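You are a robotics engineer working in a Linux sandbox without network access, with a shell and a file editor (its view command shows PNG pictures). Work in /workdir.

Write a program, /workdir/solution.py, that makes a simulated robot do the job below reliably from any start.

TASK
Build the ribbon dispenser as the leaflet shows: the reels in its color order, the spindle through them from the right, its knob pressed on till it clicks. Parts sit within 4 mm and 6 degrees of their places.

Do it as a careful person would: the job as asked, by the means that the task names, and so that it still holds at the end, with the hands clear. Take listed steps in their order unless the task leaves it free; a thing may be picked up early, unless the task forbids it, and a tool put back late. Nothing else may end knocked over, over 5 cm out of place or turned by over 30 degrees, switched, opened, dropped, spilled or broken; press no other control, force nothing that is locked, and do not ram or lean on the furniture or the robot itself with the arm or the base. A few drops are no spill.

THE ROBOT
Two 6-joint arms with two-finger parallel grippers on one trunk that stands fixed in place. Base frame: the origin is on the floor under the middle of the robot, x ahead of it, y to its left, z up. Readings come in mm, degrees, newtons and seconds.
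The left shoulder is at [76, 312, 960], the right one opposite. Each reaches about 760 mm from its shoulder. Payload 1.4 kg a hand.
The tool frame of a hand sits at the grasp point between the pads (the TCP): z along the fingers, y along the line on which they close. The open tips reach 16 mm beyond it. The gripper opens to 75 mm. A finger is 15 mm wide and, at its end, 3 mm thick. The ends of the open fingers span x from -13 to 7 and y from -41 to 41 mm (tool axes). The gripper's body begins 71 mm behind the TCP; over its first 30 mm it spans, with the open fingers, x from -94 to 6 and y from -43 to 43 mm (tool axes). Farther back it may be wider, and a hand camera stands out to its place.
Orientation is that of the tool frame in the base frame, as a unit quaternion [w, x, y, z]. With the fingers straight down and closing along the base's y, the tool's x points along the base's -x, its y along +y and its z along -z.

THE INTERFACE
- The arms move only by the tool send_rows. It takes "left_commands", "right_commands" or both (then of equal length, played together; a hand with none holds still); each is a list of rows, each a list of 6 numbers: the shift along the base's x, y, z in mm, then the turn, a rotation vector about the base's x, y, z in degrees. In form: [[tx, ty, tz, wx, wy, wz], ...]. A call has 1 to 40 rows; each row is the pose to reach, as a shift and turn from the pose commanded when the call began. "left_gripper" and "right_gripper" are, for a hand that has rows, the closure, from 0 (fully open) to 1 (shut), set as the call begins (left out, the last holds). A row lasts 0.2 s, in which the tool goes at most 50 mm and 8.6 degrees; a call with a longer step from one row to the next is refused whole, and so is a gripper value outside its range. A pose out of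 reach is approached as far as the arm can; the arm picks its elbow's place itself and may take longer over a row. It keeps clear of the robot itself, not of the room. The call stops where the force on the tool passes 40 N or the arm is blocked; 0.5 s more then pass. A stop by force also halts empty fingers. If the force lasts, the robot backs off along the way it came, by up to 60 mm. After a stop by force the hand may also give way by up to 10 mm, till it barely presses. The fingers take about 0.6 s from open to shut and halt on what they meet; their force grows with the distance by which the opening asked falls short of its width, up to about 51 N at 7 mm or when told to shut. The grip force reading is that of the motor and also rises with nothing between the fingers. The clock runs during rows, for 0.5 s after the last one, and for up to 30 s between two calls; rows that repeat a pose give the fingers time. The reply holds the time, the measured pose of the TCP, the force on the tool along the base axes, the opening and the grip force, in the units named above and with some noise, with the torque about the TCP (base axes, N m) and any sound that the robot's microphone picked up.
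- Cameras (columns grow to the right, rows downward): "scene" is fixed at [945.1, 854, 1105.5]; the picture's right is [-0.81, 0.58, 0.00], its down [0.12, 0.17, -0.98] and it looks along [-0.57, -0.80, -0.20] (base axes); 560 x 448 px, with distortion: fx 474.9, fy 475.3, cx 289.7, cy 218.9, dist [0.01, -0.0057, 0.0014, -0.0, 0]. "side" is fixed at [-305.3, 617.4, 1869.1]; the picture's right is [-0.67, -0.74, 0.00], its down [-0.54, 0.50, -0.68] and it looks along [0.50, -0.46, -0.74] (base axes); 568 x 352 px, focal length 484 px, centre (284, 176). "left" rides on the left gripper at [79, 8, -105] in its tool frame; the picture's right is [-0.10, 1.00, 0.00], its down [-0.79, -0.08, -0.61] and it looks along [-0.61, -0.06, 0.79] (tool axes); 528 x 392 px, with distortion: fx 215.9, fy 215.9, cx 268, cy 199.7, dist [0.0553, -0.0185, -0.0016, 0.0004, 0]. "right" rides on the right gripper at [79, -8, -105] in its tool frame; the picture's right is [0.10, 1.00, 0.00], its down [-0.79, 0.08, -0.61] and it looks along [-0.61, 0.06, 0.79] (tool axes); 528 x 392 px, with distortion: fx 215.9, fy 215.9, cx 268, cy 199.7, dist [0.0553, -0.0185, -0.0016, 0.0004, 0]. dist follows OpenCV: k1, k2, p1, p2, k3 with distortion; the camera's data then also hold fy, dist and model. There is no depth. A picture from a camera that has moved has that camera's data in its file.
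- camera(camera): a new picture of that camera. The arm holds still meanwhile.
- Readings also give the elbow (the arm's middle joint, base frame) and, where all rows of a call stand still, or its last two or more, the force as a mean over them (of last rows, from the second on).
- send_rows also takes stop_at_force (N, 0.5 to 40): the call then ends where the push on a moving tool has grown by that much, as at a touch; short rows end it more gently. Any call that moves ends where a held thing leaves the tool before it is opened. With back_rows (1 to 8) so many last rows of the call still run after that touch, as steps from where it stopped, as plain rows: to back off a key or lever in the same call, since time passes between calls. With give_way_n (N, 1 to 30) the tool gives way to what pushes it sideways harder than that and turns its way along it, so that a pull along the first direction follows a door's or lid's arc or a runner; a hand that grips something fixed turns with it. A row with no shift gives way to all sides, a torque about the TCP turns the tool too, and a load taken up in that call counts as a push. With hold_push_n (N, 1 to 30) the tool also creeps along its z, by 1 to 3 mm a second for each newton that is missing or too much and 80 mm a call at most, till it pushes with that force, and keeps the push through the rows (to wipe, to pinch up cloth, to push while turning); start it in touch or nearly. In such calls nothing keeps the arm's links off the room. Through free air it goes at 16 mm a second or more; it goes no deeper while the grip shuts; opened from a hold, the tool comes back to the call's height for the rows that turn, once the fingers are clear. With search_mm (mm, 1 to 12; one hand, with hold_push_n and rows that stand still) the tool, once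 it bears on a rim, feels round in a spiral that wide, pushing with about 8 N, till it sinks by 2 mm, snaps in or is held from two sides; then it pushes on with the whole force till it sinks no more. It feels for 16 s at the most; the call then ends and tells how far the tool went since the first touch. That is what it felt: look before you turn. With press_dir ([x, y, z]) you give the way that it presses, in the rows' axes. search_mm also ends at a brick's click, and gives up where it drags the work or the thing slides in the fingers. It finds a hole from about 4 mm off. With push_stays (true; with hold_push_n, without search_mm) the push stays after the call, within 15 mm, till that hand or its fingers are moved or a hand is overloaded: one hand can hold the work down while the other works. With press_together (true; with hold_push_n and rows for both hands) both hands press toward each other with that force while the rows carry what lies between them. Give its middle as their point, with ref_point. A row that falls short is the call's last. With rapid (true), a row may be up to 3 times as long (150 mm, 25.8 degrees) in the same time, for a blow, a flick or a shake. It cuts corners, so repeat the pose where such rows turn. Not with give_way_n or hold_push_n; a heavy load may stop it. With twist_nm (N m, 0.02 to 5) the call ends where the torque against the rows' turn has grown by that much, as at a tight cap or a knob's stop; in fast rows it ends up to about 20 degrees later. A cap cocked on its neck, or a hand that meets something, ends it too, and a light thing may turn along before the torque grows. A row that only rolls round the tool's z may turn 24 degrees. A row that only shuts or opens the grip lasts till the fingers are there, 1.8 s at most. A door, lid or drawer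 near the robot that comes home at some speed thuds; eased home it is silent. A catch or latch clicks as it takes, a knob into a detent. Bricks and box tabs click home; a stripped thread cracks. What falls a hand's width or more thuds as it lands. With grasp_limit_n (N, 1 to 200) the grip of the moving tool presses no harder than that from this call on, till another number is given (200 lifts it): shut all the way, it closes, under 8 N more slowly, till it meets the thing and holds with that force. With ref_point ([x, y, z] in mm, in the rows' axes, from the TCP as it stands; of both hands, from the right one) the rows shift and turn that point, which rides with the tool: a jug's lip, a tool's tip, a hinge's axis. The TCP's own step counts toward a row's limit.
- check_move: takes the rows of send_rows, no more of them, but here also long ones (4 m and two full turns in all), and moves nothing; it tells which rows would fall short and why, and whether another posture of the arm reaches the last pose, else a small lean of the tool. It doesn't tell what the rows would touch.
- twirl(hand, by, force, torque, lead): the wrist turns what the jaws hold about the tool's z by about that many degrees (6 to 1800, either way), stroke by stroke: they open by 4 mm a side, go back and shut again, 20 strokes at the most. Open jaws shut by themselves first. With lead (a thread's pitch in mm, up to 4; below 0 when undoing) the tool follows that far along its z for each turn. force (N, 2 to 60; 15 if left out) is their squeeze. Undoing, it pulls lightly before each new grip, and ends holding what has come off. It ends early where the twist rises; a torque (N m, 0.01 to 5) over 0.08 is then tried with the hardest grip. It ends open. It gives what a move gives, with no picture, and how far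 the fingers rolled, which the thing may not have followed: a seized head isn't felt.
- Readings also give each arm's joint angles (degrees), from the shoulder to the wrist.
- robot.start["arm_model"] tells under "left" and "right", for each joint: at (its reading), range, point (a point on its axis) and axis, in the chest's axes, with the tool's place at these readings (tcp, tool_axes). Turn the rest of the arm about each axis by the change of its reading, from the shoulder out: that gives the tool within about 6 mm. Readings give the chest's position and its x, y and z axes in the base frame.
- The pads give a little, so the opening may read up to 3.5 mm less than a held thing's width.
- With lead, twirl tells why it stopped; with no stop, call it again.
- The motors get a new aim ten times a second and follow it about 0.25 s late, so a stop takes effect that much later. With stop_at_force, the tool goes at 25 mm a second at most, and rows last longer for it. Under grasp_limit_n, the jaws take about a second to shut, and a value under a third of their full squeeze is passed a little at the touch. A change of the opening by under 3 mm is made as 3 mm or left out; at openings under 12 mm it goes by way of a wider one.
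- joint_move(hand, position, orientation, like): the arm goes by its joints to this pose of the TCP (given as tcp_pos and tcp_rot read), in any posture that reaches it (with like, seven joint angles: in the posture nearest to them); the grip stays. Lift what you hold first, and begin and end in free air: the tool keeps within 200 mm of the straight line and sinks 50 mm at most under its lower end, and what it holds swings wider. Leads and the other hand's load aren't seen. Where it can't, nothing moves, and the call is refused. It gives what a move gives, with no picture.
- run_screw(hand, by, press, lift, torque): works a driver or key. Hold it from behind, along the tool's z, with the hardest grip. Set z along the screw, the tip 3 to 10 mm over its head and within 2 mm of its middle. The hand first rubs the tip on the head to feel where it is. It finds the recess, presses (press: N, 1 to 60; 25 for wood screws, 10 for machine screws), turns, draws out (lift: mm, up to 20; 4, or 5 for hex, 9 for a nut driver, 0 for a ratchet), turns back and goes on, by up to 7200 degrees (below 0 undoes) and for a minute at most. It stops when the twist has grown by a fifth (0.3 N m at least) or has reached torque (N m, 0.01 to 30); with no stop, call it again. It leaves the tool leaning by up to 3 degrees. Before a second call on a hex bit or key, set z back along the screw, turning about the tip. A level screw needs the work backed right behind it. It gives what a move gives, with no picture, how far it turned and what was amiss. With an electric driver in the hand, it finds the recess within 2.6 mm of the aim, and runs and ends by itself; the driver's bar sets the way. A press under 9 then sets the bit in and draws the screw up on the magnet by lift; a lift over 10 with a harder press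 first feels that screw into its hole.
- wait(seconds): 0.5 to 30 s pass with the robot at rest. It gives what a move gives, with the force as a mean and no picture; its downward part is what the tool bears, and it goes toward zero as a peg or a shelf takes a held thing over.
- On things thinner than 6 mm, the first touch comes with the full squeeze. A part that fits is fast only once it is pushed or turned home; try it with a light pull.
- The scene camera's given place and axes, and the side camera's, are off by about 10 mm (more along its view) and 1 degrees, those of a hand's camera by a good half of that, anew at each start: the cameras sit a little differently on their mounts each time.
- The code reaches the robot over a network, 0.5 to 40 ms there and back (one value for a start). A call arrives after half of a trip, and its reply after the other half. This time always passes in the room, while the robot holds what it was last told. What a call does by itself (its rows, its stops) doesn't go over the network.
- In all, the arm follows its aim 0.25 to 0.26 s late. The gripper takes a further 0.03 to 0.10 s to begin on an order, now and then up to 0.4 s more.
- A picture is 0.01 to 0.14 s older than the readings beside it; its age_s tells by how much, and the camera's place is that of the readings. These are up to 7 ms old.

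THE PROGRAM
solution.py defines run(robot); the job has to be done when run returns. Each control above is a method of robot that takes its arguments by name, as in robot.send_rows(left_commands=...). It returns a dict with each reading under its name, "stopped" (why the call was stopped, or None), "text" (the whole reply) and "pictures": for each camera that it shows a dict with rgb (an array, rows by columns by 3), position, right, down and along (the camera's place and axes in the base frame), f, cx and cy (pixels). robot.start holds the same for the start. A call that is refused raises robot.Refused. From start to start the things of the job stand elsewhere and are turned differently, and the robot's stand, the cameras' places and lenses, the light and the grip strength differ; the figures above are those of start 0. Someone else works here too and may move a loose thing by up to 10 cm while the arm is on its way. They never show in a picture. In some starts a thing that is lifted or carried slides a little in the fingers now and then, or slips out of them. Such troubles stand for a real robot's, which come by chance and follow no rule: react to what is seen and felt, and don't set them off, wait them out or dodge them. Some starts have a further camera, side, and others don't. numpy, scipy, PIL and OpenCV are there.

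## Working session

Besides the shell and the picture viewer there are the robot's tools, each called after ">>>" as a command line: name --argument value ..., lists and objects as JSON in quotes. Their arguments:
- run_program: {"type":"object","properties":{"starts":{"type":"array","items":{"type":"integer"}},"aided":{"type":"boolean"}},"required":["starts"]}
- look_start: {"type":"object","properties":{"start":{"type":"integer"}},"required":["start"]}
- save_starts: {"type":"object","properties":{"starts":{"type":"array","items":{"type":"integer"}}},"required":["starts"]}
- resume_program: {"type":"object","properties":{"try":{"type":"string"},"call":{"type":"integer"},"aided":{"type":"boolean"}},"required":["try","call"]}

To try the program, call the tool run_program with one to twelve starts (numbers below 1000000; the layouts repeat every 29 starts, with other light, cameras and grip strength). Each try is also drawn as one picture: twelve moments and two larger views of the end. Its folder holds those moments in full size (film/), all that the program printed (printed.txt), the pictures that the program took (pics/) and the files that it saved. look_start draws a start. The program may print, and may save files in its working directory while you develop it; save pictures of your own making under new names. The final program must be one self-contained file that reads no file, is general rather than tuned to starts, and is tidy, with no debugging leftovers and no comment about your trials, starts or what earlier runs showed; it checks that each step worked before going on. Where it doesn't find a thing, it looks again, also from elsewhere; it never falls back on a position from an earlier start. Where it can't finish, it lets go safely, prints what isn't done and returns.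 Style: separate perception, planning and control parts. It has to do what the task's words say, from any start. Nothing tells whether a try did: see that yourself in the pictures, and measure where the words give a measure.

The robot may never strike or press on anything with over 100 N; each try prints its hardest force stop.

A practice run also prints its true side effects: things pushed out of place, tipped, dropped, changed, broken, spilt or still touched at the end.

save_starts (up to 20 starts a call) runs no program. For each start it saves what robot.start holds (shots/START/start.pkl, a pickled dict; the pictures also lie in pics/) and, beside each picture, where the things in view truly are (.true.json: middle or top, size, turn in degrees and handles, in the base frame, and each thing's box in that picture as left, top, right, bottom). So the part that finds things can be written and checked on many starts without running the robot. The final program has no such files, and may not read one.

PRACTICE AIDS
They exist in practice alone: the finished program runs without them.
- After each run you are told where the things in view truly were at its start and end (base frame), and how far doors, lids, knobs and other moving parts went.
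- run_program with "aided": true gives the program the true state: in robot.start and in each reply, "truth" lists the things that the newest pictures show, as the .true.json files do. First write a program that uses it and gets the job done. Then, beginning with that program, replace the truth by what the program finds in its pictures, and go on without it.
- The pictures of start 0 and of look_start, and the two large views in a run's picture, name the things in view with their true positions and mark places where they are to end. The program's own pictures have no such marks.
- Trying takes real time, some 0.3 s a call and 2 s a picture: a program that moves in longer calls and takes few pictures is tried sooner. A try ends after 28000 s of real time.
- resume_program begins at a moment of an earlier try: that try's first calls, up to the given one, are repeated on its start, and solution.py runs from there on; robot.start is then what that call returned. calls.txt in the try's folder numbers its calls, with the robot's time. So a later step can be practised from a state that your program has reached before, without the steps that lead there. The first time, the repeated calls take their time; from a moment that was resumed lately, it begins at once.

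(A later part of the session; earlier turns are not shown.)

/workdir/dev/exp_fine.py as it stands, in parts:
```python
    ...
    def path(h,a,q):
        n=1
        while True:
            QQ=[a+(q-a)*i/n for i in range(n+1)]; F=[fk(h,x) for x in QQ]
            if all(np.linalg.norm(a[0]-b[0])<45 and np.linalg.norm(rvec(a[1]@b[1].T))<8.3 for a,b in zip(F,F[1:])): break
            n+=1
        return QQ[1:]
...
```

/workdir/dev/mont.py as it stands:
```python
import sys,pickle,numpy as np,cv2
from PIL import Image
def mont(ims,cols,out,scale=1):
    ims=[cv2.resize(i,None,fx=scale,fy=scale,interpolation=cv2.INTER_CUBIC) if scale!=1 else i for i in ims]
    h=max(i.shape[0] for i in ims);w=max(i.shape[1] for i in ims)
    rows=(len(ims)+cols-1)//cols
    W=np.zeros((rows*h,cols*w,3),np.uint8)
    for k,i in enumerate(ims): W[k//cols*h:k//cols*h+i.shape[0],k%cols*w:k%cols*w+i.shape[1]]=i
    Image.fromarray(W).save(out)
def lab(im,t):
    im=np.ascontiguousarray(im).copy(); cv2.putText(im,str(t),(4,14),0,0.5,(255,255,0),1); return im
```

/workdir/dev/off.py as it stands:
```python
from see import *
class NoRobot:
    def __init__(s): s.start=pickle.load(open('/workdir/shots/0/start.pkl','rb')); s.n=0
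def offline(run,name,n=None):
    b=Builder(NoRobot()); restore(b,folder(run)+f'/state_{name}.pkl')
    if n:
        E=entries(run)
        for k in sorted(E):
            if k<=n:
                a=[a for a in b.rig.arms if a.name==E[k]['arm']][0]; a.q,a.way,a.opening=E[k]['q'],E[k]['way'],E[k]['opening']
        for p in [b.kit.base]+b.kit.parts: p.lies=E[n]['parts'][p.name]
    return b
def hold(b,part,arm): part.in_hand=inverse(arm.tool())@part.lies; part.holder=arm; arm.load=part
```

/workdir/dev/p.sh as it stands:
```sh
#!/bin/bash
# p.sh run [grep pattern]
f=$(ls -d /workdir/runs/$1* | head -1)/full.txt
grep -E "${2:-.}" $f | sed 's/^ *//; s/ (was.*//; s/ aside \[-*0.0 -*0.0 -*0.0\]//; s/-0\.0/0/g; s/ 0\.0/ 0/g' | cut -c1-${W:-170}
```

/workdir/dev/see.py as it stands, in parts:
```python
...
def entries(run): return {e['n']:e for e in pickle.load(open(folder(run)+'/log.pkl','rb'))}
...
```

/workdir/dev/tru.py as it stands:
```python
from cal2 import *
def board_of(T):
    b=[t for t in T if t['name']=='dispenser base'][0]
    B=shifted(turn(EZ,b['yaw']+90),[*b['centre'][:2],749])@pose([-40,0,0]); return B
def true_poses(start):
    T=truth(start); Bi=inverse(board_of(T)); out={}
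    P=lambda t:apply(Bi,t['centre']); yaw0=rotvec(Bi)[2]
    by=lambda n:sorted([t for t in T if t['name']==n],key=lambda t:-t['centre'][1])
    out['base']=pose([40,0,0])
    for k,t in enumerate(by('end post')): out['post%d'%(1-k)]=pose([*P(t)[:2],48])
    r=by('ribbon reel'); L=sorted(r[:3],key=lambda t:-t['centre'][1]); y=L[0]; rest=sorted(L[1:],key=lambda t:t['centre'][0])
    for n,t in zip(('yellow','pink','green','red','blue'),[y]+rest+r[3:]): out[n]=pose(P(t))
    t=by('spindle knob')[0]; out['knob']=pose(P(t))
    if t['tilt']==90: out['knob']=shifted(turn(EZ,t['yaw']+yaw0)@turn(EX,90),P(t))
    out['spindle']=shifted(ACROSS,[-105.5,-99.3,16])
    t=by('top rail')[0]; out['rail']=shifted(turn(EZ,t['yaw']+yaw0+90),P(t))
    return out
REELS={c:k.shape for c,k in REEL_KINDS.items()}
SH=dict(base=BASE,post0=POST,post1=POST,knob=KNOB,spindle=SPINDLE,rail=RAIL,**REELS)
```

View /workdir/view/a.png

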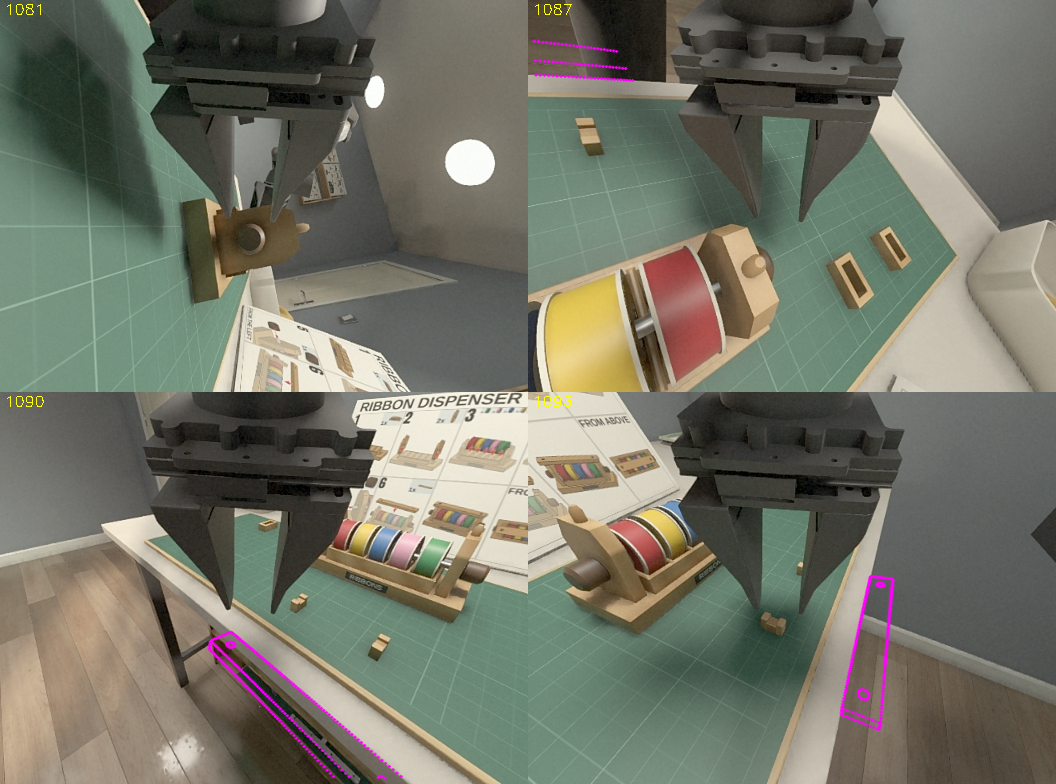

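```bash
cd /workdir && cat dev/srch.py | head -40; cat dev/lib.py; cat src/q_seating.py
```

```text
from tru import *
fs=sorted(glob.glob('/workdir/runs/014_*'))
if len(sys.argv)>1: fs=[f for f in fs if f.split('start')[1] in sys.argv[1:]]
import lib
SUP=[]
_m=lib.most_likely
def ml(f): b=_m(f); SUP.append(b.support); return b
lib.most_likely=ml
for f in fs:
    s=int(f.split('start')[1]); M,S=load(f); P=true_poses(s); pics=[x.picture for n in S for x in S[n]]
    kit=Kit(); t0=time.time(); out=[]
    for part in [kit.base,kit.rail]+kit.posts+kit.reels+[kit.spindle,kit.knob]:
        SUP.clear(); part.lies=Search(part.kind,pics,kit.things()).best()
        n=part.name.split()[0]; keys=['post0','post1'] if 'post' in part.name else ['rail'] if n=='top' else [n]
        if part.lies is None: out.append(n+' NONE(%.2f)'%(SUP or [0])[-1]); continue
        d=min([difference(part.kind.nearest(part.lies,P[k]),P[k]) for k in keys],key=lambda d:norm(d[:3]))
        out.append('%s %s'%(n,' '.join('%.0f'%x for x in d)) if norm(d[:3])>3.5 or norm(d[3:])>1.5 else '.'); out[-1]+='(%.2f)'%SUP[-1]
    print(s,'%.0fs'%(time.time()-t0),' | '.join(out))
    pickle.dump({p.name:p.lies for p in [kit.base]+kit.parts},open(f+'/found.pkl','wb'))
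    #ims=[overlay(pics[k],kit.things(),2) for k in(2,4,5,11,13,14)]; mont(ims,2,f'/workdir/view/s{s}.png')
import glob,pickle,sys,time,os
sys.path.insert(0,'/workdir/dev')
for _f in sorted(glob.glob('/workdir/src/*.py')): exec(compile(open(_f).read(),_f,'exec'))
from mont import mont,lab
from plot import plot
np.set_printoptions(precision=2,suppress=True,linewidth=170)
def overlay(p,items,scale=3,box=None,gamma=.6,others=(),flip=True):
    im=(255*(p.rgb/255.)**gamma).astype(np.uint8); im=cv2.resize(im,None,fx=scale,fy=scale,interpolation=cv2.INTER_CUBIC); U=[]
    for k,(shape,T) in enumerate(items):
        rows=shape.outline(apply(inverse(T),origin(p.pose))); pts=apply(T,shape.edge[rows]); pts=pts[in_sight(p,pts,others)]
        uv=p.project(pts); U.append(uv)
        for u in uv: cv2.circle(im,tuple(int(x) for x in np.rint(((u+.5)*scale-.5)*16)),14,[(255,0,255),(0,255,255),(255,255,0),(255,0,0)][k%4],-1,cv2.LINE_AA,4)
    if box=='auto' or isinstance(box,int):
        U=np.vstack(U) if len(np.vstack(U)) else np.array([[264,196.]]); c=(U.min(0)+U.max(0))/2; r=(U.max(0)-U.min(0))/2+15 if box=='auto' else np.array([box,box])
        box=[int(max(x,0)) for x in(c[0]-r[0],c[0]+r[0],c[1]-r[1],c[1]+r[1])]
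    if box: im=im[box[2]*scale:box[3]*scale,box[0]*scale:box[1]*scale]
    return im[::-1,::-1] if flip else im
class Seater:
    """Puts a held part into its seat, watched by both hand cameras."""

    HOVER = 5.0
    PRESS_FORCES = (3, 6, 9, 12, 15, 18, 22, 26, 30, 34)

    def __init__(self, handler):
        self.handler, self.mover, self.watch, self.planner = handler, handler.mover, handler.watch, handler.planner
        self.rig, self.kit = handler.rig, handler.kit

    def short(self, part):
        return self.kit.progress(part)[0]

    def goal(self, part, short, aside=np.zeros(3)):
        """The tool's pose with the part on its way in, so far short of home and with its tips so far aside."""
        way_in = self.kit.way_in(part)
        T = shifted(part.kind.nearest(self.kit.home(part), part.pose), -short * way_in)
        if part is self.kit.spindle:
            T = nudged(T, np.r_[0 * aside, np.degrees(np.cross(way_in, aside)) / norm(part.kind.tips[0])])
        else:
            T = shifted(T, aside)
        return T @ inverse(part.in_hand)

    def measure(self, eyes, *things):
        """Brings the base, and some other things, up to date from new pictures; tells whether they all show."""
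        pictures, shown = [self.watch.look(arm) for arm in eyes], True
        for thing in (self.kit.base, *things):
            seen = self.watch.follow(thing, pictures)
            if seen is Seen.GONE:
                thing.doubtful = True
                raise Setback(f"the {thing.name} is not seen where it should be")
            shown &= seen is Seen.THERE
        return shown

    def come_near(self, part):
        """Carries the part to before its seat, and the other hand's camera to where it sees both. Gives the arms that look."""
        arm, kind = part.holder, part.kind
        other = self.rig.other(arm)
        tool, _ = Transfer(self.planner, part).seat_for()
        self.mover.travel(arm, arm.model.joints_for(shifted(tool, -self.kit.way_in(part) * (kind.entry + kind.lead))))
        near_tips = part.shape.skin[norm(part.shape.skin[:, None] - kind.tips).min(1) < 100]
        points = apply(self.goal(part, kind.entry + 10) @ part.in_hand, np.vstack([near_tips[::1 + len(near_tips) // 20], kind.tips.repeat(4, 0)]))
        hiding = self.kit.things(part) + [body[:2] for body in arm_bodies(arm, arm.q, arm.opening)]
        later = [self.goal(part, short) for short in (-10, kind.entry / 2)] + [backed(self.goal(part, 0), STAND_OFF)]
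        for wanted in (points, apply(self.kit.base.lies, FRAME.sketch)):
            seen = self.mover.to_view(other, wanted, hiding, [origin(arm.tool() @ arm.model.mount)], 35, arm.model.joints_for(np.array(later)))
            eyes = [arm] + [other] * seen
            if self.measure(eyes, part):
                break
        if not np.isfinite(Transfer(self.planner, part).seat_for()[1]):
            raise Setback(f"the {part.name} can't be seated as it is held")
        return eyes

    def aim(self, part, mouth, aside):
        """Brings the part to where a stroke of one joint takes it into a mouth; gives that stroke for each mm."""
        arm, kind, way_in = part.holder, part.kind, self.kit.way_in(part)
        stroke, slant = arm.stroke_for(apply(part.pose, kind.tips).mean(0), way_in)
        target = shifted(self.goal(part, mouth, aside), -self.HOVER * slant)
        metric = tolerances(self.kit.base.lies, *kind.aim)
        metric[:3, :3] = metric[:3, :3] @ (np.eye(3) + np.outer(way_in - slant, way_in))
        if norm(difference(target, arm.tool()) * [1, 1, 1, 2, 2, 2]) > 8:
            arm.line(target, free=mouth == kind.entry)
        arm.settle(target, apply(part.in_hand, kind.tips), metric, 10)
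        return stroke

    def enter(self, part, eyes, mouth, depth=4):
        """Finds the way into a mouth; where the part lands on its rim it is drawn back and aimed anew, a little to one side.

        The loose base gives way to a level push, so there only pictures tell whether the part went in.
        """
        arm, kind = part.holder, part.kind
        in_view = [part] * (mouth == kind.entry)
        for aside in [np.zeros(3), *spiral(kind.way_in, 9) * np.outer(np.linspace(1.1, 2, 9), kind.aim[0])]:
            self.aim(part, mouth, aside)
            self.measure(eyes, *in_view)
            stroke = self.aim(part, mouth, aside)
            inside = arm.q + stroke * (self.short(part) - mouth + 1.5)
            onward = arm.straight(arm.model.frames(inside, arm.way)[6], self.goal(part, mouth - 9), 4)
            arm.follow([*eased(arm.q, inside, 4), inside, *onward], free=False)
            if part is self.kit.spindle and not self.measure(eyes):
                raise Setback("no picture shows whether the spindle goes in")
            if self.short(part) < mouth - depth:
                return
            arm.line(self.goal(part, mouth + self.HOVER), free=False)
        raise Setback(f"the {part.name} does not find its way in")

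    def push_home(self, part):
        for beyond in (1, 4, 8):
            part.holder.line(self.goal(part, -beyond), step=4, free=False)
            if self.short(part) < 1.5:
                break

    def back_up(self, arm):
        """Takes hold of the spindle's head, so that the knob has something to be pressed against."""
        spindle = self.kit.spindle
        self.handler.grasp(spindle, arm, Transfer(self.planner, spindle).hold_in_seat(arm), alone=False)
        spindle.seated = True
        arm.relax()

    def press(self, knob):
        """Presses knob and spindle together, harder and harder, until the knob clicks."""
        way = self.kit.way_in(knob)
        pushes = {knob.holder: way, self.kit.spindle.holder: -way}
        starts = {arm: (arm.q, arm.bend(push, origin(arm.load.pose)), origin(arm.load.pose)) for arm, push in pushes.items()}
        last = 0
        for force in self.PRESS_FORCES:
            ramp = np.linspace(last, force, 4)[[1, 2, 3, 3]]
            self.rig.send({arm: [arm.leading(q, np.clip(2 * bend, -1, 1)) + f * bend for f in ramp] for arm, (q, bend, _) in starts.items()})
            last, knob.seated = force, self.rig.clicked
            if self.rig.clicked or max(norm(origin(arm.load.pose) - place) for arm, (_, _, place) in starts.items()) > 15:
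                break
        self.rig.send({arm: np.linspace(arm.command, arm.resting(arm.q), 5)[1:] for arm in starts})
        if not self.rig.clicked:
            raise Setback("the knob does not click")

    def seat(self, part):
        eyes = self.come_near(part)
        if part is self.kit.knob:
            self.back_up(self.rig.other(part.holder))
            self.rig.clicked = False
            self.enter(part, eyes[:1], part.kind.entry, 6)
            self.press(part)
            for held in (self.kit.spindle, part):
                self.handler.let_go(held)
                held.lies = held.kind.nearest(self.kit.home(held), held.lies)
        else:
            for mouth in part.kind.mouths:
                self.enter(part, eyes, mouth)
            self.push_home(part)
            self.handler.let_go(part)
        self.check(part, eyes)

    def check(self, part, eyes):
        """Notes the part as seated if new pictures show it so, else as in need of a closer look."""
        pictures = [self.watch.look(arm) for arm in eyes]
        self.watch.follow(self.kit.base, pictures)
        seen = self.watch.follow(part, pictures)
        part.seated = part.seated or seen is Seen.THERE and self.kit.in_seat(part)
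        part.doubtful = not part.seated
```

```bash
cd /workdir && W=150 dev/p.sh 036_start24 "." | awk 'NR>=5 && NR<=62'
```

```text
[40] red reel at [-33.0 -170.9 11.0]
[40] yellow reel at [-91.2 365.1 11.0]
[40] blue reel at [-32.1 -371.9 11.0]
[40] pink reel at [-139.0 201.1 11.0]
[40] green reel at [-5.1 249.9 11.0]
[40] spindle at [-106.6 -99.9 16.0]
[40] knob at [-128.0 -263.8 10.0]
== saved survey call 40 t 79 real 211
[40] PLAN right post: left w12 yaw-0 tilt50 mat to right w12 at [-60.0 160.0 48.0] cost 0  0.8s
[48] grasped, opening 11.4
[58] PLAN right post: right w12 yaw20 tilt50 direct cost 0  0.1s
[67] grasped, opening 11.4
[75] measured tips [-0.4 -0.3 37.9 -0.4 -0.2 37.8] turn [-0.3 0.2 0.2] base [-0.4 0 0]
[80] aimed in 5, J2, hover 4.1 tips [0.0 0.1 16.0 0 0.4 16.0] turn [-0.3 0 0.7]
[82] right post held moved [-0.6 1.4 0.1 -0.2 -0.2 3.3]
[82] measured tips [0.8 0.6 19.7 0.8 2.3 19.7] turn [-0.7 -0.1 3.9] base [0.1 0.1 0]
[87] aimed in 5, J2, hover 4.1 tips [-0.4 0 16.0 -0.4 0.1 16.0] turn [0.1 0.1 0.2]
[88] line -> tips [7.4 0.7 15.1 7.4 0.6 15.7] turn [0.2 -1.5 -0.2] F [1.9 0.3 1.7]
[89] line -> tips [0.4 -1.0 20.3 0.4 -1.0 20.4] turn [-0.1 -0.1 0.1] F [-0.8 0.8 -1.0]
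[90] aimed in 1, J2, hover 4.6 tips [-0.2 -0.1 15.9 -0.2 -0.3 16.1] turn [0.4 -0.3 -0.4]
[92] measured tips [1.2 0.9 20.7 1.2 0.7 20.7] turn [0.5 -0.1 -0.3] base [0.0 0.1 -0.1]
[97] aimed in 5, J2, hover 5.0 tips [-0.3 0.2 16.0 -0.3 0.2 16.0] turn [0.2 -0.1 -0.1]
[98] line -> tips [6.7 0.6 15.2 6.7 0.6 15.9] turn [0.1 -1.4 -0.1] F [0.3 0.2 1.2]
[99] line -> tips [-0.7 -0.5 18.4 -0.7 -0.5 18.3] turn [0 0.2 0] F [-0.3 -0.5 -0.7]
[102] aimed in 3, J2, hover 4.0 tips [0.2 0.5 15.9 0.2 0.4 16.1] turn [0.6 -0.3 -0.4] aside [0.4 0.3 0]
[104] measured tips [1.5 1.1 19.9 1.5 0.8 20.0] turn [0.6 -0.3 -0.6] base [0 -0.1 0]
[105] aimed in 1, J2, hover 3.9 tips [0.2 0.6 15.9 0.2 0.4 16.1] turn [0.4 -0.3 -0.4] aside [0.4 0.3 0]
[106] line -> tips [6.6 0.5 15.0 6.6 0.6 15.6] turn [0.1 -1.5 0.2] F [0.3 0.3 0.1]
[107] line -> tips [-0.2 -0.9 19.5 -0.2 -0.9 19.5] turn [-0.1 -0.1 0.1] F [-0.9 0.7 -0.5]
[116] aimed in 9, J2, hover 4.9 tips [-0.2 -0.7 15.9 -0.2 -0.4 16.1] turn [-0.7 -0.5 0.7] aside [-0.1 -0.7 0]
[118] measured tips [1.7 -1.5 19.5 1.7 -1.1 19.9] turn [-0.5 -0.7 0.9] base [-0.1 0 0]
[128] aimed in 10, J2, hover 4.9 tips [-0.7 -0.6 15.9 -0.7 -0.6 16.1] turn [0.6 -0.6 -0.1] aside [-0.1 -0.7 0]
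[129] line -> tips [6.0 0 13.6 6.0 0 14.3] turn [0.1 -1.4 0.2] F [-0.8 0.5 0.7]
[130] line -> tips [0.0 -1.2 19.1 0 -1.2 19.1] turn [-0.1 -0.1 0.1] F [1.9 0 -1.3]
[140] aimed in 10, J2, hover 4.4 tips [-0.5 0.5 15.9 -0.5 0.2 16.1] turn [0.8 -0.3 -0.6] aside [-0.7 0.8 0]
[142] right post held moved [-0.7 2.4 0.9 0.3 0.5 5.4]
[142] measured tips [-0.5 2.8 21.6 -0.6 5.0 21.5] turn [1.0 0.3 4.9] base [0.2 0 0]
[147] aimed in 5, J2, hover 5.2 tips [-0.7 0.6 16.0 -0.7 0.8 16.0] turn [-0.2 -0.1 0.5] aside [-0.7 0.8 0]
[148] line -> tips [6.0 1.0 15.4 6.0 1.0 16.1] turn [0.0 -1.4 0] F [-2.9 -0.1 0.4]
[149] line -> tips [1.1 0.4 23.7 1.1 0.5 23.9] turn [0.2 -0.3 0.2] F [0.0 0.1 0.4]
[159] aimed in 10, J2, hover 5.3 tips [1.0 -0.3 15.9 1.0 -0.2 16.1] turn [0.1 -0.5 0.2] aside [1.4 -0.2 0]
[161] measured tips [2.1 0.9 20.7 2.1 1.3 20.9] turn [0.2 -0.5 1.0] base [0 -0.1 0]
[164] aimed in 3, J2, hover 5.2 tips [1.1 -0.2 15.8 1.1 -0.4 16.2] turn [0.5 -0.7 -0.4] aside [1.4 -0.2 0]
[165] line -> tips [6.0 0.3 14.9 6.0 0.2 15.5] turn [0.1 -1.2 -0.1] F [1.8 0.3 1.0]
[166] line -> tips [0.6 -0.4 22.3 0.6 -0.4 22.4] turn [0 -0.1 0] F [1.5 -0.3 -1.0]
[166] aimed in 0, J2, hover 6.4 tips [-1.5 -0.8 16.0 -1.5 -0.8 16.0] turn [0 -0.1 0] aside [-1.4 -0.8 0]
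[168] measured tips [0.8 -1.3 22.9 0.8 -1.2 23.1] turn [-0.2 -0.4 0.4] base [0.1 0.2 0]
[171] aimed in 3, J2, hover 5.0 tips [-1.3 -1.1 15.9 -1.3 -1.1 16.1] turn [0.1 -0.3 0.1] aside [-1.4 -0.8 0]
[172] line -> tips [5.6 0.1 15.6 5.6 0 16.2] turn [0.1 -1.3 -0.1] F [-0.7 -0.5 1.0]
[173] line -> tips [1.1 -0.3 23.2 1.1 -0.3 23.4] turn [0.2 -0.5 -0.1] F [-1.7 -0.6 -1.5]
[183] aimed in 10, J2, hover 3.5 tips [0.7 2.2 15.9 0.7 1.7 16.1] turn [1.3 -0.5 -1.1] aside [0.5 1.7 0]
[185] measured tips [1.6 2.6 19.6 1.6 2.2 20.0] turn [1.1 -0.8 -0.8] base [0.0 0 0]
[190] aimed in 5, J2, hover 4.0 tips [0.4 1.6 15.8 0.4 1.3 16.2] turn [0.8 -0.8 -0.5] aside [0.5 1.7 0]
[191] line -> tips [5.4 0.7 15.5 5.4 0.7 16.1] turn [0.3 -1.3 -0.1] F [-0.2 0.1 0.9]
[192] line -> tips [2.2 0.2 23.9 2.2 0.2 24.1] turn [0.1 -0.5 0] F [0.4 0 -1.2]
[193] aimed in 1, J2, hover 4.2 tips [0.9 -2.0 15.9 0.9 -1.7 16.1] turn [-0.8 -0.3 0.8] aside [1.0 -1.8 0]
[195] measured tips [2.5 -1.4 19.9 2.5 -0.7 20.1] turn [-0.7 -0.3 1.3] base [0 0 0]
[205] aimed in 10, J2, hover 4.7 tips [1.6 -1.4 15.9 1.6 -0.8 16.1] turn [-0.6 -0.4 1.2] aside [1.0 -1.8 0]
```

```bash
cd /workdir && python3 - <<'E'
import sys; sys.path.insert(0,'dev')
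from off import *
E=entries('036_start24'); print([(n,E[n]['arm'][0]) for n in sorted(E) if 60<n<145 or 495<n<530])
E
AT='[0,0,-35]' S=330 python3 dev/see.py 036_start24 right,base 45 74 75 81 82 91 92 141 142; sed -n 1,75p src/c_tkit.py
```

```text
[(64, 'r'), (66, 'r'), (69, 'r'), (74, 'r'), (75, 'l'), (81, 'r'), (82, 'l'), (91, 'r'), (92, 'l'), (103, 'r'), (104, 'l'), (117, 'r'), (118, 'l'), (141, 'r'), (142, 'l'), (503, 'r'), (504, 'l'), (508, 'r'), (509, 'l'), (519, 'r'), (520, 'l'), (524, 'l'), (526, 'l')]
# ======================================================================================
# The kit, as the leaflet shows it. Round parts have z along their axis; the others have
# the axes that they end up with. Seats are given in the frame of the dispenser's base.
# ======================================================================================

SLOT_Y, PLATE_TOP, AXLE_HEIGHT, RAIL_HEIGHT, POCKET_PITCH = 82.0, 21.5, 53.5, 99.5, 28.0
HEAD_Y, KNOB_Y = -99.0, 99.0
REELS_FROM_LEFT = ("red", "yellow", "blue", "pink", "green")
ACROSS = turn(EX, -90)


def reel_shape(colour):
    def paint(points):
        radius = norm(points[:, :2])
        return np.where((abs(points[:, 2]) < 9.4) | (abs(radius - 19) < 5), colour, "grey")

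    rings = [(circle(radius, 11 * s), s * EZ) for s in (1, -1) for radius in (8, 14, 24)]
    flanges = [(lathe((28, 9.5 * s), (28, 11 * s), count=48), "grey") for s in (1, -1)]
    return Shape([(lathe((26.8, -9.5), (26.8, 9.5), count=48), colour)] + flanges, rings, paint=paint)


BASE = Shape([(box([-40, 40], [-105, 105], [0, PLATE_TOP]), "wood"), (box([-32, 32], [-71.5, 71.5], [PLATE_TOP, 41.5]), "wood")],
             [(rectangle([-15.5, 15.5], [y - 6, y + 6], PLATE_TOP), EZ) for y in (SLOT_Y, -SLOT_Y)], skin_step=10)
POST = Shape([(np.vstack([box([-25.5, 25.5], [-6, 6], [-32, 22.5]), box([-17, 17], [-6, 6], [40])]), "wood"),
              (box([-15, 15], [-5.5, 5.5], [-48, -32]), "wood"), (lathe((4, 40), (4, 48), (2.5, 52), count=16), "wood")],
             [(apply(ACROSS, circle(4.5, 6, 16)), EY), (apply(ACROSS, circle(5, -6, 16)), -EY)])
POST_SEATS = [pose([0, y, AXLE_HEIGHT]) for y in (-SLOT_Y, SLOT_Y)]
FRAME = Shape([(corners, "wood") for corners in BASE.pieces + [apply(T, POST.pieces[k]) for T in POST_SEATS for k in (0, 2)]],
              [(apply(T, line), normal) for T in POST_SEATS for line, normal in POST.marks], skin_step=8)
RAIL = Shape([(box([-15, 15], [-100, 100], [-6, 6]), "wood")],
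             [(circle(4.5, 6 * s, 16) + y * EY, s * EZ) for s in (1, -1) for y in (SLOT_Y, -SLOT_Y)])
KNOB = Shape([(lathe((12, -10), (12, 8), (10, 10)), "brown")], [(circle(4, -10, 12), -EZ)], skin_step=4)
SPINDLE = Shape([(lathe((10, -10), (12, -8), (12, 10)), "brown"), (lathe((4, 10), (4, 193), (2.5, 198.5), count=16), "grey")], skin_step=4)


def blocks(corners, places, colour="wood"):
    return Shape([(corners + [x, y, 0], colour) for x, y in places], skin_step=20)


# What is fixed to the board: the holders of the posts, and the rests of the spindle and of the rail.
FIXTURES = [blocks(box([-22, 22], [-12, 12], [0, 15.5]), [(90, 200), (90, 280)]),
            blocks(box([-13, 13], [-6, 6], [0, 14]), [(-105.5, 40), (-105.5, -60)]),
            blocks(box([-22, 22], [-5, 5], [0, 8]), [(110, -240), (110, -340)])]
SPINDLE_ON_RESTS = shifted(ACROSS, [-105.5, -99.3, 16])
TABLE_TOP = -9.0

# The room in which the leaflet stands, leaning back behind the mat.
LEAFLET = Shape([(np.vstack([box([198, 420], [-275, 275], [TABLE_TOP]), box([290, 420], [-275, 275], [270])]), "grey")], skin_step=200)

# A grasp is a pose of the tool in the part's frame. final tells whether it is fit for seating the part.
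Grasp = namedtuple("Grasp", "tool width final cost")


def pinches(centres, closing, first, angles, depths, width, final):
    """Grasps that close along one axis and come from several angles round it.

    centres are pairs of a point and its cost; depths are pairs of how far the fingertips pass that point and its cost.
    """
    grasps = []
    for (centre, far), angle, (depth, shallow), sign in itertools.product(centres, angles, depths, (1, -1)):
        axes = frame(apply(turn(closing, angle), first), sign * closing)
        grasps.append(Grasp(pose(centre - axes @ [0, 0, 16 - depth], axes), width, final, far + shallow))
    return grasps


class Kind:
    """What one sort of part is like.

    symmetries: its turns that change nothing. rests: the poses in which it lies or stands on a level top.
    way_in: the direction, in the base's frame, in which it goes home; mouths: how far short of home it can be caught on a rim;
    tips: its points that have to find their way; aim: by how many mm and degrees they may miss.
    """

    def __init__(self, shape, colour, symmetries, rests, grasps=(), squeeze=200, way_in=-EZ, mouths=(0,), lead=25, tips=(), aim=None):
        self.shape, self.colour, self.symmetries, self.squeeze = shape, COLOURS.index(colour), symmetries, squeeze
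```

View /workdir/view/a.png

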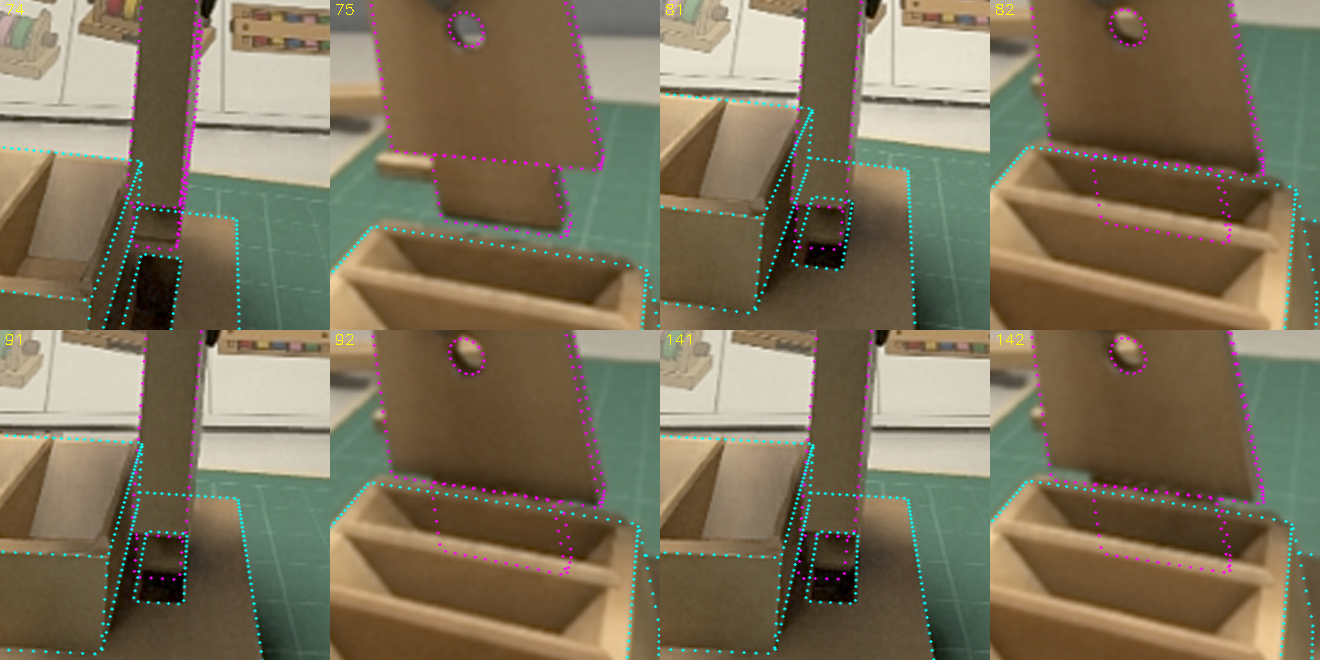

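```bash
cd /workdir && W=150 dev/p.sh 036_start24 "." | awk '/^\[(49[0-9]|5[0-4][0-9]|6[5-9][0-9]|70[0-4])\]/' | cut -c1-140 | head -52; cat src/m_control.py
```

```text
[493] aimed in 6, J2, hover 4.9 tips [-2.1 0.9 16.0 -2.1 1.0 16.0] turn [0.2 0.2 0.2] aside [-2.4 0.8 0]
[494] line -> tips [0.4 1.2 12.8 0.4 1.3 12.8] turn [0.1 0 0.2] F [-4.1 -1.5 0.5]
[495] line -> tips [2.7 0.3 24.5 2.7 0.3 24.8] turn [0 -0.5 -0.1] F [-0.7 0.3 -0.3]
[496] PLAN right post: right w12 yaw-2 tilt50 direct cost 0  0.1s
[504] measured tips [1.9 -0.1 40.6 1.9 -0.2 40.8] turn [-0.4 -0.4 -0.1] base [-0.3 -0.2 -0.1]
[507] aimed in 3, J2, hover 4.2 tips [-0.2 -0.3 16.0 -0.2 -0.2 16.0] turn [-0.2 0.1 0.3]
[509] measured tips [0.9 -0.7 19.5 0.9 -0.6 19.4] turn [0.1 0.4 0.2] base [-0.1 0.1 -0.1]
[513] aimed in 4, J2, hover 4.9 tips [-0.3 0 16.1 -0.3 -0.1 15.9] turn [0.6 0.3 -0.3]
[514] line -> tips [0.0 -0.2 6.8 0 -0.2 6.8] turn [0.0 0 0] F [-0.8 0.7 -0.5]
[515] line -> tips [0.3 -0.3 0.1 0.3 -0.3 0] turn [0.0 0.2 0] F [3.5 0.9 0.1]
[520] SEATED right post tips [0.1 0.2 0.3 0.1 0.1 0.3] turn [0.3 0 -0.1] base [0 0.3 -0.1]
[520] PLAN left post: left w12 yaw-0 tilt60 direct cost 2.0  0.1s
[528] grasped, opening 11.0
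[538] measured tips [-2.2 0 39.0 -2.2 -0.2 38.8] turn [0.0 0.6 -0.3] base [-0.1 -0.5 0]
[544] aimed in 6, J2, hover 3.9 tips [-0.1 0 16.0 -0.1 0.4 16.0] turn [-0.4 0 0.8]
[546] measured tips [0.4 0 19.1 0.4 0.5 18.9] turn [-0.4 0.3 1.2] base [0 -0.2 -0.1]
[650] line -> tips [0.4 -1.6 24.1 0.4 -1.6 24.2] turn [-0.1 -0.2 -0.1] F [2.1 -1.3 -1.2]
[653] PLAN left post: left w12 yaw-1 tilt62 direct cost 0  0.1s
[661] measured tips [-0.3 0.1 40.9 -0.3 0.1 40.9] turn [0.1 -0.1 0] base [0.1 0.2 0]
[666] aimed in 5, J2, hover 5.1 tips [-0.2 -0.2 16.0 -0.2 -0.2 16.0] turn [0.2 0 -0.1]
[668] measured tips [1.0 -1.4 21.1 1.0 -1.4 21.1] turn [0.2 -0.1 0] base [-0.1 -0.3 -0.1]
[669] aimed in 1, J2, hover 5.4 tips [0.1 0.1 16.0 0.1 0.1 16.0] turn [0.4 -0.1 -0.1]
[670] line -> tips [1.7 0 13.7 1.7 0 13.9] turn [0.3 -0.3 0.1] F [2.6 -4.6 2.7]
[671] line -> tips [-0.5 -1.0 21.8 -0.5 -1.0 21.7] turn [-0.2 0.1 0.1] F [-1.7 1.9 -0.6]
[676] aimed in 5, J2, hover 5.1 tips [0.3 0.4 15.9 0.3 0.1 16.1] turn [0.4 -0.3 -0.5]
[678] measured tips [0.8 -1.0 20.9 0.8 -1.3 21.0] turn [0.3 -0.3 -0.6] base [0.0 0 0]
[678] aimed in 0, J2, hover 4.9 tips [-0.2 0 15.9 -0.2 -0.3 16.1] turn [0.3 -0.3 -0.6]
[679] line -> tips [4.9 -1.8 14.7 4.9 -1.5 15.3] turn [-0.4 -1.3 0.5] F [1.4 -2.6 0.3]
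[680] line -> tips [0.5 -1.8 25.8 0.5 -1.8 25.9] turn [-0.4 -0.3 0.1] F [2.9 -3.1 0.4]
[689] aimed in 9, J2, hover 6.0 tips [0.5 0.4 15.9 0.5 0.2 16.1] turn [0.5 -0.5 -0.5] aside [0.4 0.3 0]
[691] measured tips [2.4 0 22.3 2.4 -0.2 22.6] turn [0.6 -0.7 -0.4] base [0.1 0 0]
[697] aimed in 6, J2, hover 6.1 tips [0.3 0.5 15.9 0.3 0.5 16.1] turn [0 -0.4 0] aside [0.4 0.3 0]
[698] line -> tips [0.3 -0.2 7.4 0.3 -0.2 7.3] turn [0.0 0.1 0.1] F [3.5 -2.7 -1.3]
[699] line -> tips [1.2 0 0.9 1.2 -0.1 0.9] turn [0.2 -0.1 -0.1] F [2.1 -1.6 0.4]
[704] SEATED left post tips [0.2 -0.1 0.4 0.2 -0.1 0.4] turn [0.1 0.1 0.2] base [-0.1 -0.5 -0.2]
[704] PLAN red reel: right w56 yaw17 tilt0 air to left w22 at [-100.0 47.8 99.4] cost 0.7  0.9s
# ======================================================================================
# Control: the joints are soft and stick, so commands lead them and readings close the loop.
# ======================================================================================


class Setback(Exception):
    """A step did not go as meant; looking again and planning anew may mend it."""


class OutOfReach(Setback):
    """No grasp reaches a part where it lies."""


class GiveUp(Exception):
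    """The job can't be finished."""


def eased(start, end, count):
    share = (1 - np.cos(np.arange(1, count + 1) / count * np.pi)) / 2
    return start + np.outer(share, end - start)


class Arm:
    """One arm: its readings, where it truly is, and the commands that take it along a path of joint angles."""

    STIFFNESS = np.array([1.4, 1.4, 1.4, 0.17, 0.17, 0.17])
    FRICTION = np.array([0.48, 0.5, 1.0, 1.42, 1.08, 0.9])
    FRICTION_UNDER_LOAD = np.array([0, 0.135, 0.03, 0, 0, 0])
    SAG = np.array([0, -0.15, -0.15, 0, 0, 0])
    SCATTER = np.array([0.15, 0.15, 0.25, 0.22, 0.18, 0.18])

    def __init__(self, rig, name, reply):
        self.rig, self.name, self.side = rig, name, SIDES[name]
        self.model = ArmModel(self.side)
        self.q, self.way = read_joints(name, reply), np.zeros(6)
        self.command = self.q
        self.lag = np.zeros((2, 6))
        self.load = None
        self.read(reply)

    def read(self, reply):
        q = read_joints(self.name, reply)
        self.way = np.clip(self.way + (q - self.q) / 0.17, -1, 1)
        self.q, self.opening = q, reply[self.name + "_opening"]

    def tool(self):
        return self.model.frames(self.q, self.way)[6]

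    def jacobian(self, point):
        """How a point of the board frame that rides with the tool shifts and turns for a degree of each joint."""
        return twist(*joint_lines(self.side, self.model.frames(self.q, self.way)), point).T

    def bend(self, force, point):
        """By how much the command must lead the joints for the tool to push with this force at this point."""
        return np.degrees(self.jacobian(point)[:3].T @ force) / 1000 / self.STIFFNESS

    def resting(self, q):
        """The command under which joints at q feel no pull either way."""
        return q + self.SAG + self.lag.mean(0)

    def leading(self, q, way):
        """The command under which joints that move this way come to q."""
        band = self.FRICTION + self.FRICTION_UNDER_LOAD * abs(weight_torques(self.side, q))
        return self.resting(q) + way * (band + (self.lag[1] - self.lag[0]) / 2)

    def _ways(self, path):
        steps = np.diff(np.vstack([self.q, path]), axis=0)
        return np.sign(steps) * np.clip(abs(steps) / 0.02, 0, 1)

    def follow(self, path, free=True):
        """Goes along joint angles, one a row. In free air it learns from how far the joints end off."""
        path, start, way = np.array(path), self.q, self._ways(path)
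        commands = list(self.leading(path, way))
        self.rig.send({self: commands + 2 * commands[-1:] + [self.resting(path[-1])]})
        if free:
            short = np.clip(path[-1] - self.q, -0.6, 0.6)
            stuck = abs(self.q - start) < 0.04
            short = np.where(stuck, way[-1] * 0.4, short)
            self.lag += 0.3 * short * [way[-1] <= -1, way[-1] >= 1]
            self.lag = np.clip(self.lag, -1, 1)

    def _through(self, corners):
        """Joint angles along straight lines in joint space from corner to corner."""
        path = []
        for start, end in zip([self.q] + corners[:-1], corners):
            tools = chain(self.side, np.linspace(start, end, 5))[:, 6]
            length = norm(np.diff(origin(tools), axis=0)).sum()
            path += list(eased(start, end, int(max(length / 20, abs(end - start).max() / 4)) + 3))

    def swing(self, corners):
        self.follow(self._through(corners))

    def may_swing(self, corners):
        """Whether the robot's guard lets the arm go this way past its other arm."""
        path = self._through(corners)
        rows = self.rows(self.leading(path, self._ways(path))[::-1][::len(path) // 40 + 1][::-1])
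        for before, row in zip(rows, rows[1:]):
            row[3:] = min(row[3:], row[3:] - 360 * unit(row[3:]), key=lambda turned: norm(turned - before[3:]))
        try:
            return "other arm" not in self.rig.robot.check_move(**{self.name + "_commands": rows.tolist()})["text"]
        except self.rig.robot.Refused:
            return True

    def straight(self, start, target, step):
        """Joint angles along a straight line of the tool."""
        way = difference(target, start)
        tools = nudged(start, eased(0 * way, way, int(max(norm(way[:3]) / step, norm(way[3:]) * 2.5 / step)) + 2))
        if self.model.room(tools).min() < min(0.5, self.model.room(start) - 0.3):
            raise Setback(f"the {self.name} arm can't follow a line")
        return self.model.joints_for(tools, self.way)

    def line(self, target, step=7.0, free=True):
        self.follow(self.straight(self.tool(), target, step), free)

    def _misses(self, target, points, metric):
        """The scaled misses of points that ride with the tool, and how each joint changes them."""
        tool = self.tool()
        here = apply(tool, points)
        miss = np.c_[apply(target, points) - here, np.tile(difference(target, tool)[3:], (len(here), 1))]
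        scale = metric / np.sqrt(len(here))
        return (miss @ scale.T).ravel(), np.vstack([scale @ self.jacobian(point) for point in here])

    def miss(self, target, points, metric):
        return norm(self._misses(target, points, metric)[0])

    def inch(self, target, points, metric, free=True):
        """One small step toward a pose, by those few joints whose scatter is worth their help.

        points ride with the tool, and metric scales their misses and the turn so that 1 is good enough.
        Gives False, and stays, where the tool is there.
        """
        miss, J = self._misses(target, points, metric)
        if norm(miss) < 1:
            return False
        best = (np.inf, None)
        for chosen in np.array(list(itertools.product((0, 1), repeat=6)))[1:]:
            step = np.linalg.solve((J * chosen).T @ (J * chosen) + 0.02 * np.eye(6), (J * chosen).T @ miss)
            left = norm(miss - J @ step) ** 2 + 0.5 * ((J * chosen * self.SCATTER) ** 2).sum()
            best = min(best, (left, step), key=lambda option: option[0])
        self.follow([self.q + best[1]], free)
        return True

    def settle(self, target, points, metric, tries=6):
        """Inches till the tool is at the pose; tells whether it got there. If not, it may be touching, and has learnt nothing."""
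        lag = self.lag.copy()
        if all(self.inch(target, points, metric) for _ in range(tries)):
            self.lag = lag
            return False
        return True

    def stroke_for(self, point, direction):
        """The one joint that takes a point most nearly this way: its degrees for each mm gained, and the point's shift for that."""
        J = self.jacobian(point)
        gain = direction @ J[:3]
        k = np.argmax(abs(gain) / norm(J[:3].T) - 0.3 / np.maximum(abs(gain), 1e-3))
        return np.eye(6)[k] / gain[k], J[:3, k] / gain[k]

    def relax(self):
        self.rig.send({self: [self.resting(self.q)] * 2})

    def grip(self, opening, force=200):
        self.rig.send({self: [self.command] * 3}, **{self.name + "_gripper": 1 - min(opening, 75) / 75, "grasp_limit_n": force})

    def jump(self, q):
        """A move by the robot's own joint planner, after which the command is known whatever it was."""
        tool = chain(self.side, q)[6]
        reply = self.rig.robot.joint_move(hand=self.name, position=origin(tool).tolist(), like=np.insert(q, 2, 0).tolist(),
                                          orientation=np.roll(Rotation.from_matrix(tool[:3, :3]).as_quat(), 1).tolist())
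        self.command = q
        self.rig.read(reply)

    def rows(self, commands):
        return difference(chain(self.side, commands)[:, 6], chain(self.side, self.command)[6])


def tolerances(axes, shifts, turns):
    """A metric for Arm.inch: the misses that are good enough along and about these axes."""
    return np.kron(np.eye(2), axes[:3, :3].T) / np.r_[shifts, turns][:, None]


class Rig:
    """The robot's two arms and its calls."""

    def __init__(self, robot):
        self.robot = robot
        self.arms = [Arm(self, name, robot.start) for name in SIDES]
        self.clicked = False

    def other(self, arm):
        return self.arms[arm is self.arms[0]]

    def read(self, reply):
        for arm in self.arms:
            arm.read(reply)
        self.clicked |= any("heard" in line and ("snap" in line or "click" in line) for line in reply["text"].splitlines())

    def send(self, commands, **options):
        """Plays joint commands, equally many for each arm named, in rows short enough to be taken."""
        paths = {arm: np.vstack([arm.command, path]) for arm, path in commands.items()}
        steps = [difference(tools[1:], tools[:-1]) for tools in (chain(arm.side, path)[:, 6] for arm, path in paths.items())]
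        counts = np.max([np.maximum(norm(step[:, :3]) / 44, norm(step[:, 3:]) / 7.6) for step in steps], 0).astype(int) + 1
        paths = {arm: np.vstack([np.linspace(a, b, count + 1)[1:] for a, b, count in zip(path, path[1:], counts)])
                 for arm, path in paths.items()}
        for first in range(0, counts.sum(), 40):
            rows = {arm.name + "_commands": arm.rows(path[first:first + 40]).tolist() for arm, path in paths.items()}
            reply = self.robot.send_rows(**rows, **options)
            self.read(reply)
            for arm, path in paths.items():
                arm.command = path[first:first + 40][-1]
            if reply["stopped"] or "out of reach" in reply["text"]:
                self._regain(paths)
                raise Setback(f"a move ended early ({reply['stopped'] or 'out of reach'})")

    def _regain(self, arms):
        for arm in arms:
            try:
                arm.jump(arm.q)
            except self.robot.Refused:
                arm.command = arm.q

    def sight(self, arm):
        return Sight(arm.q, arm.way, Picture(self.robot.camera(camera=arm.name)["pictures"][arm.name]))
```

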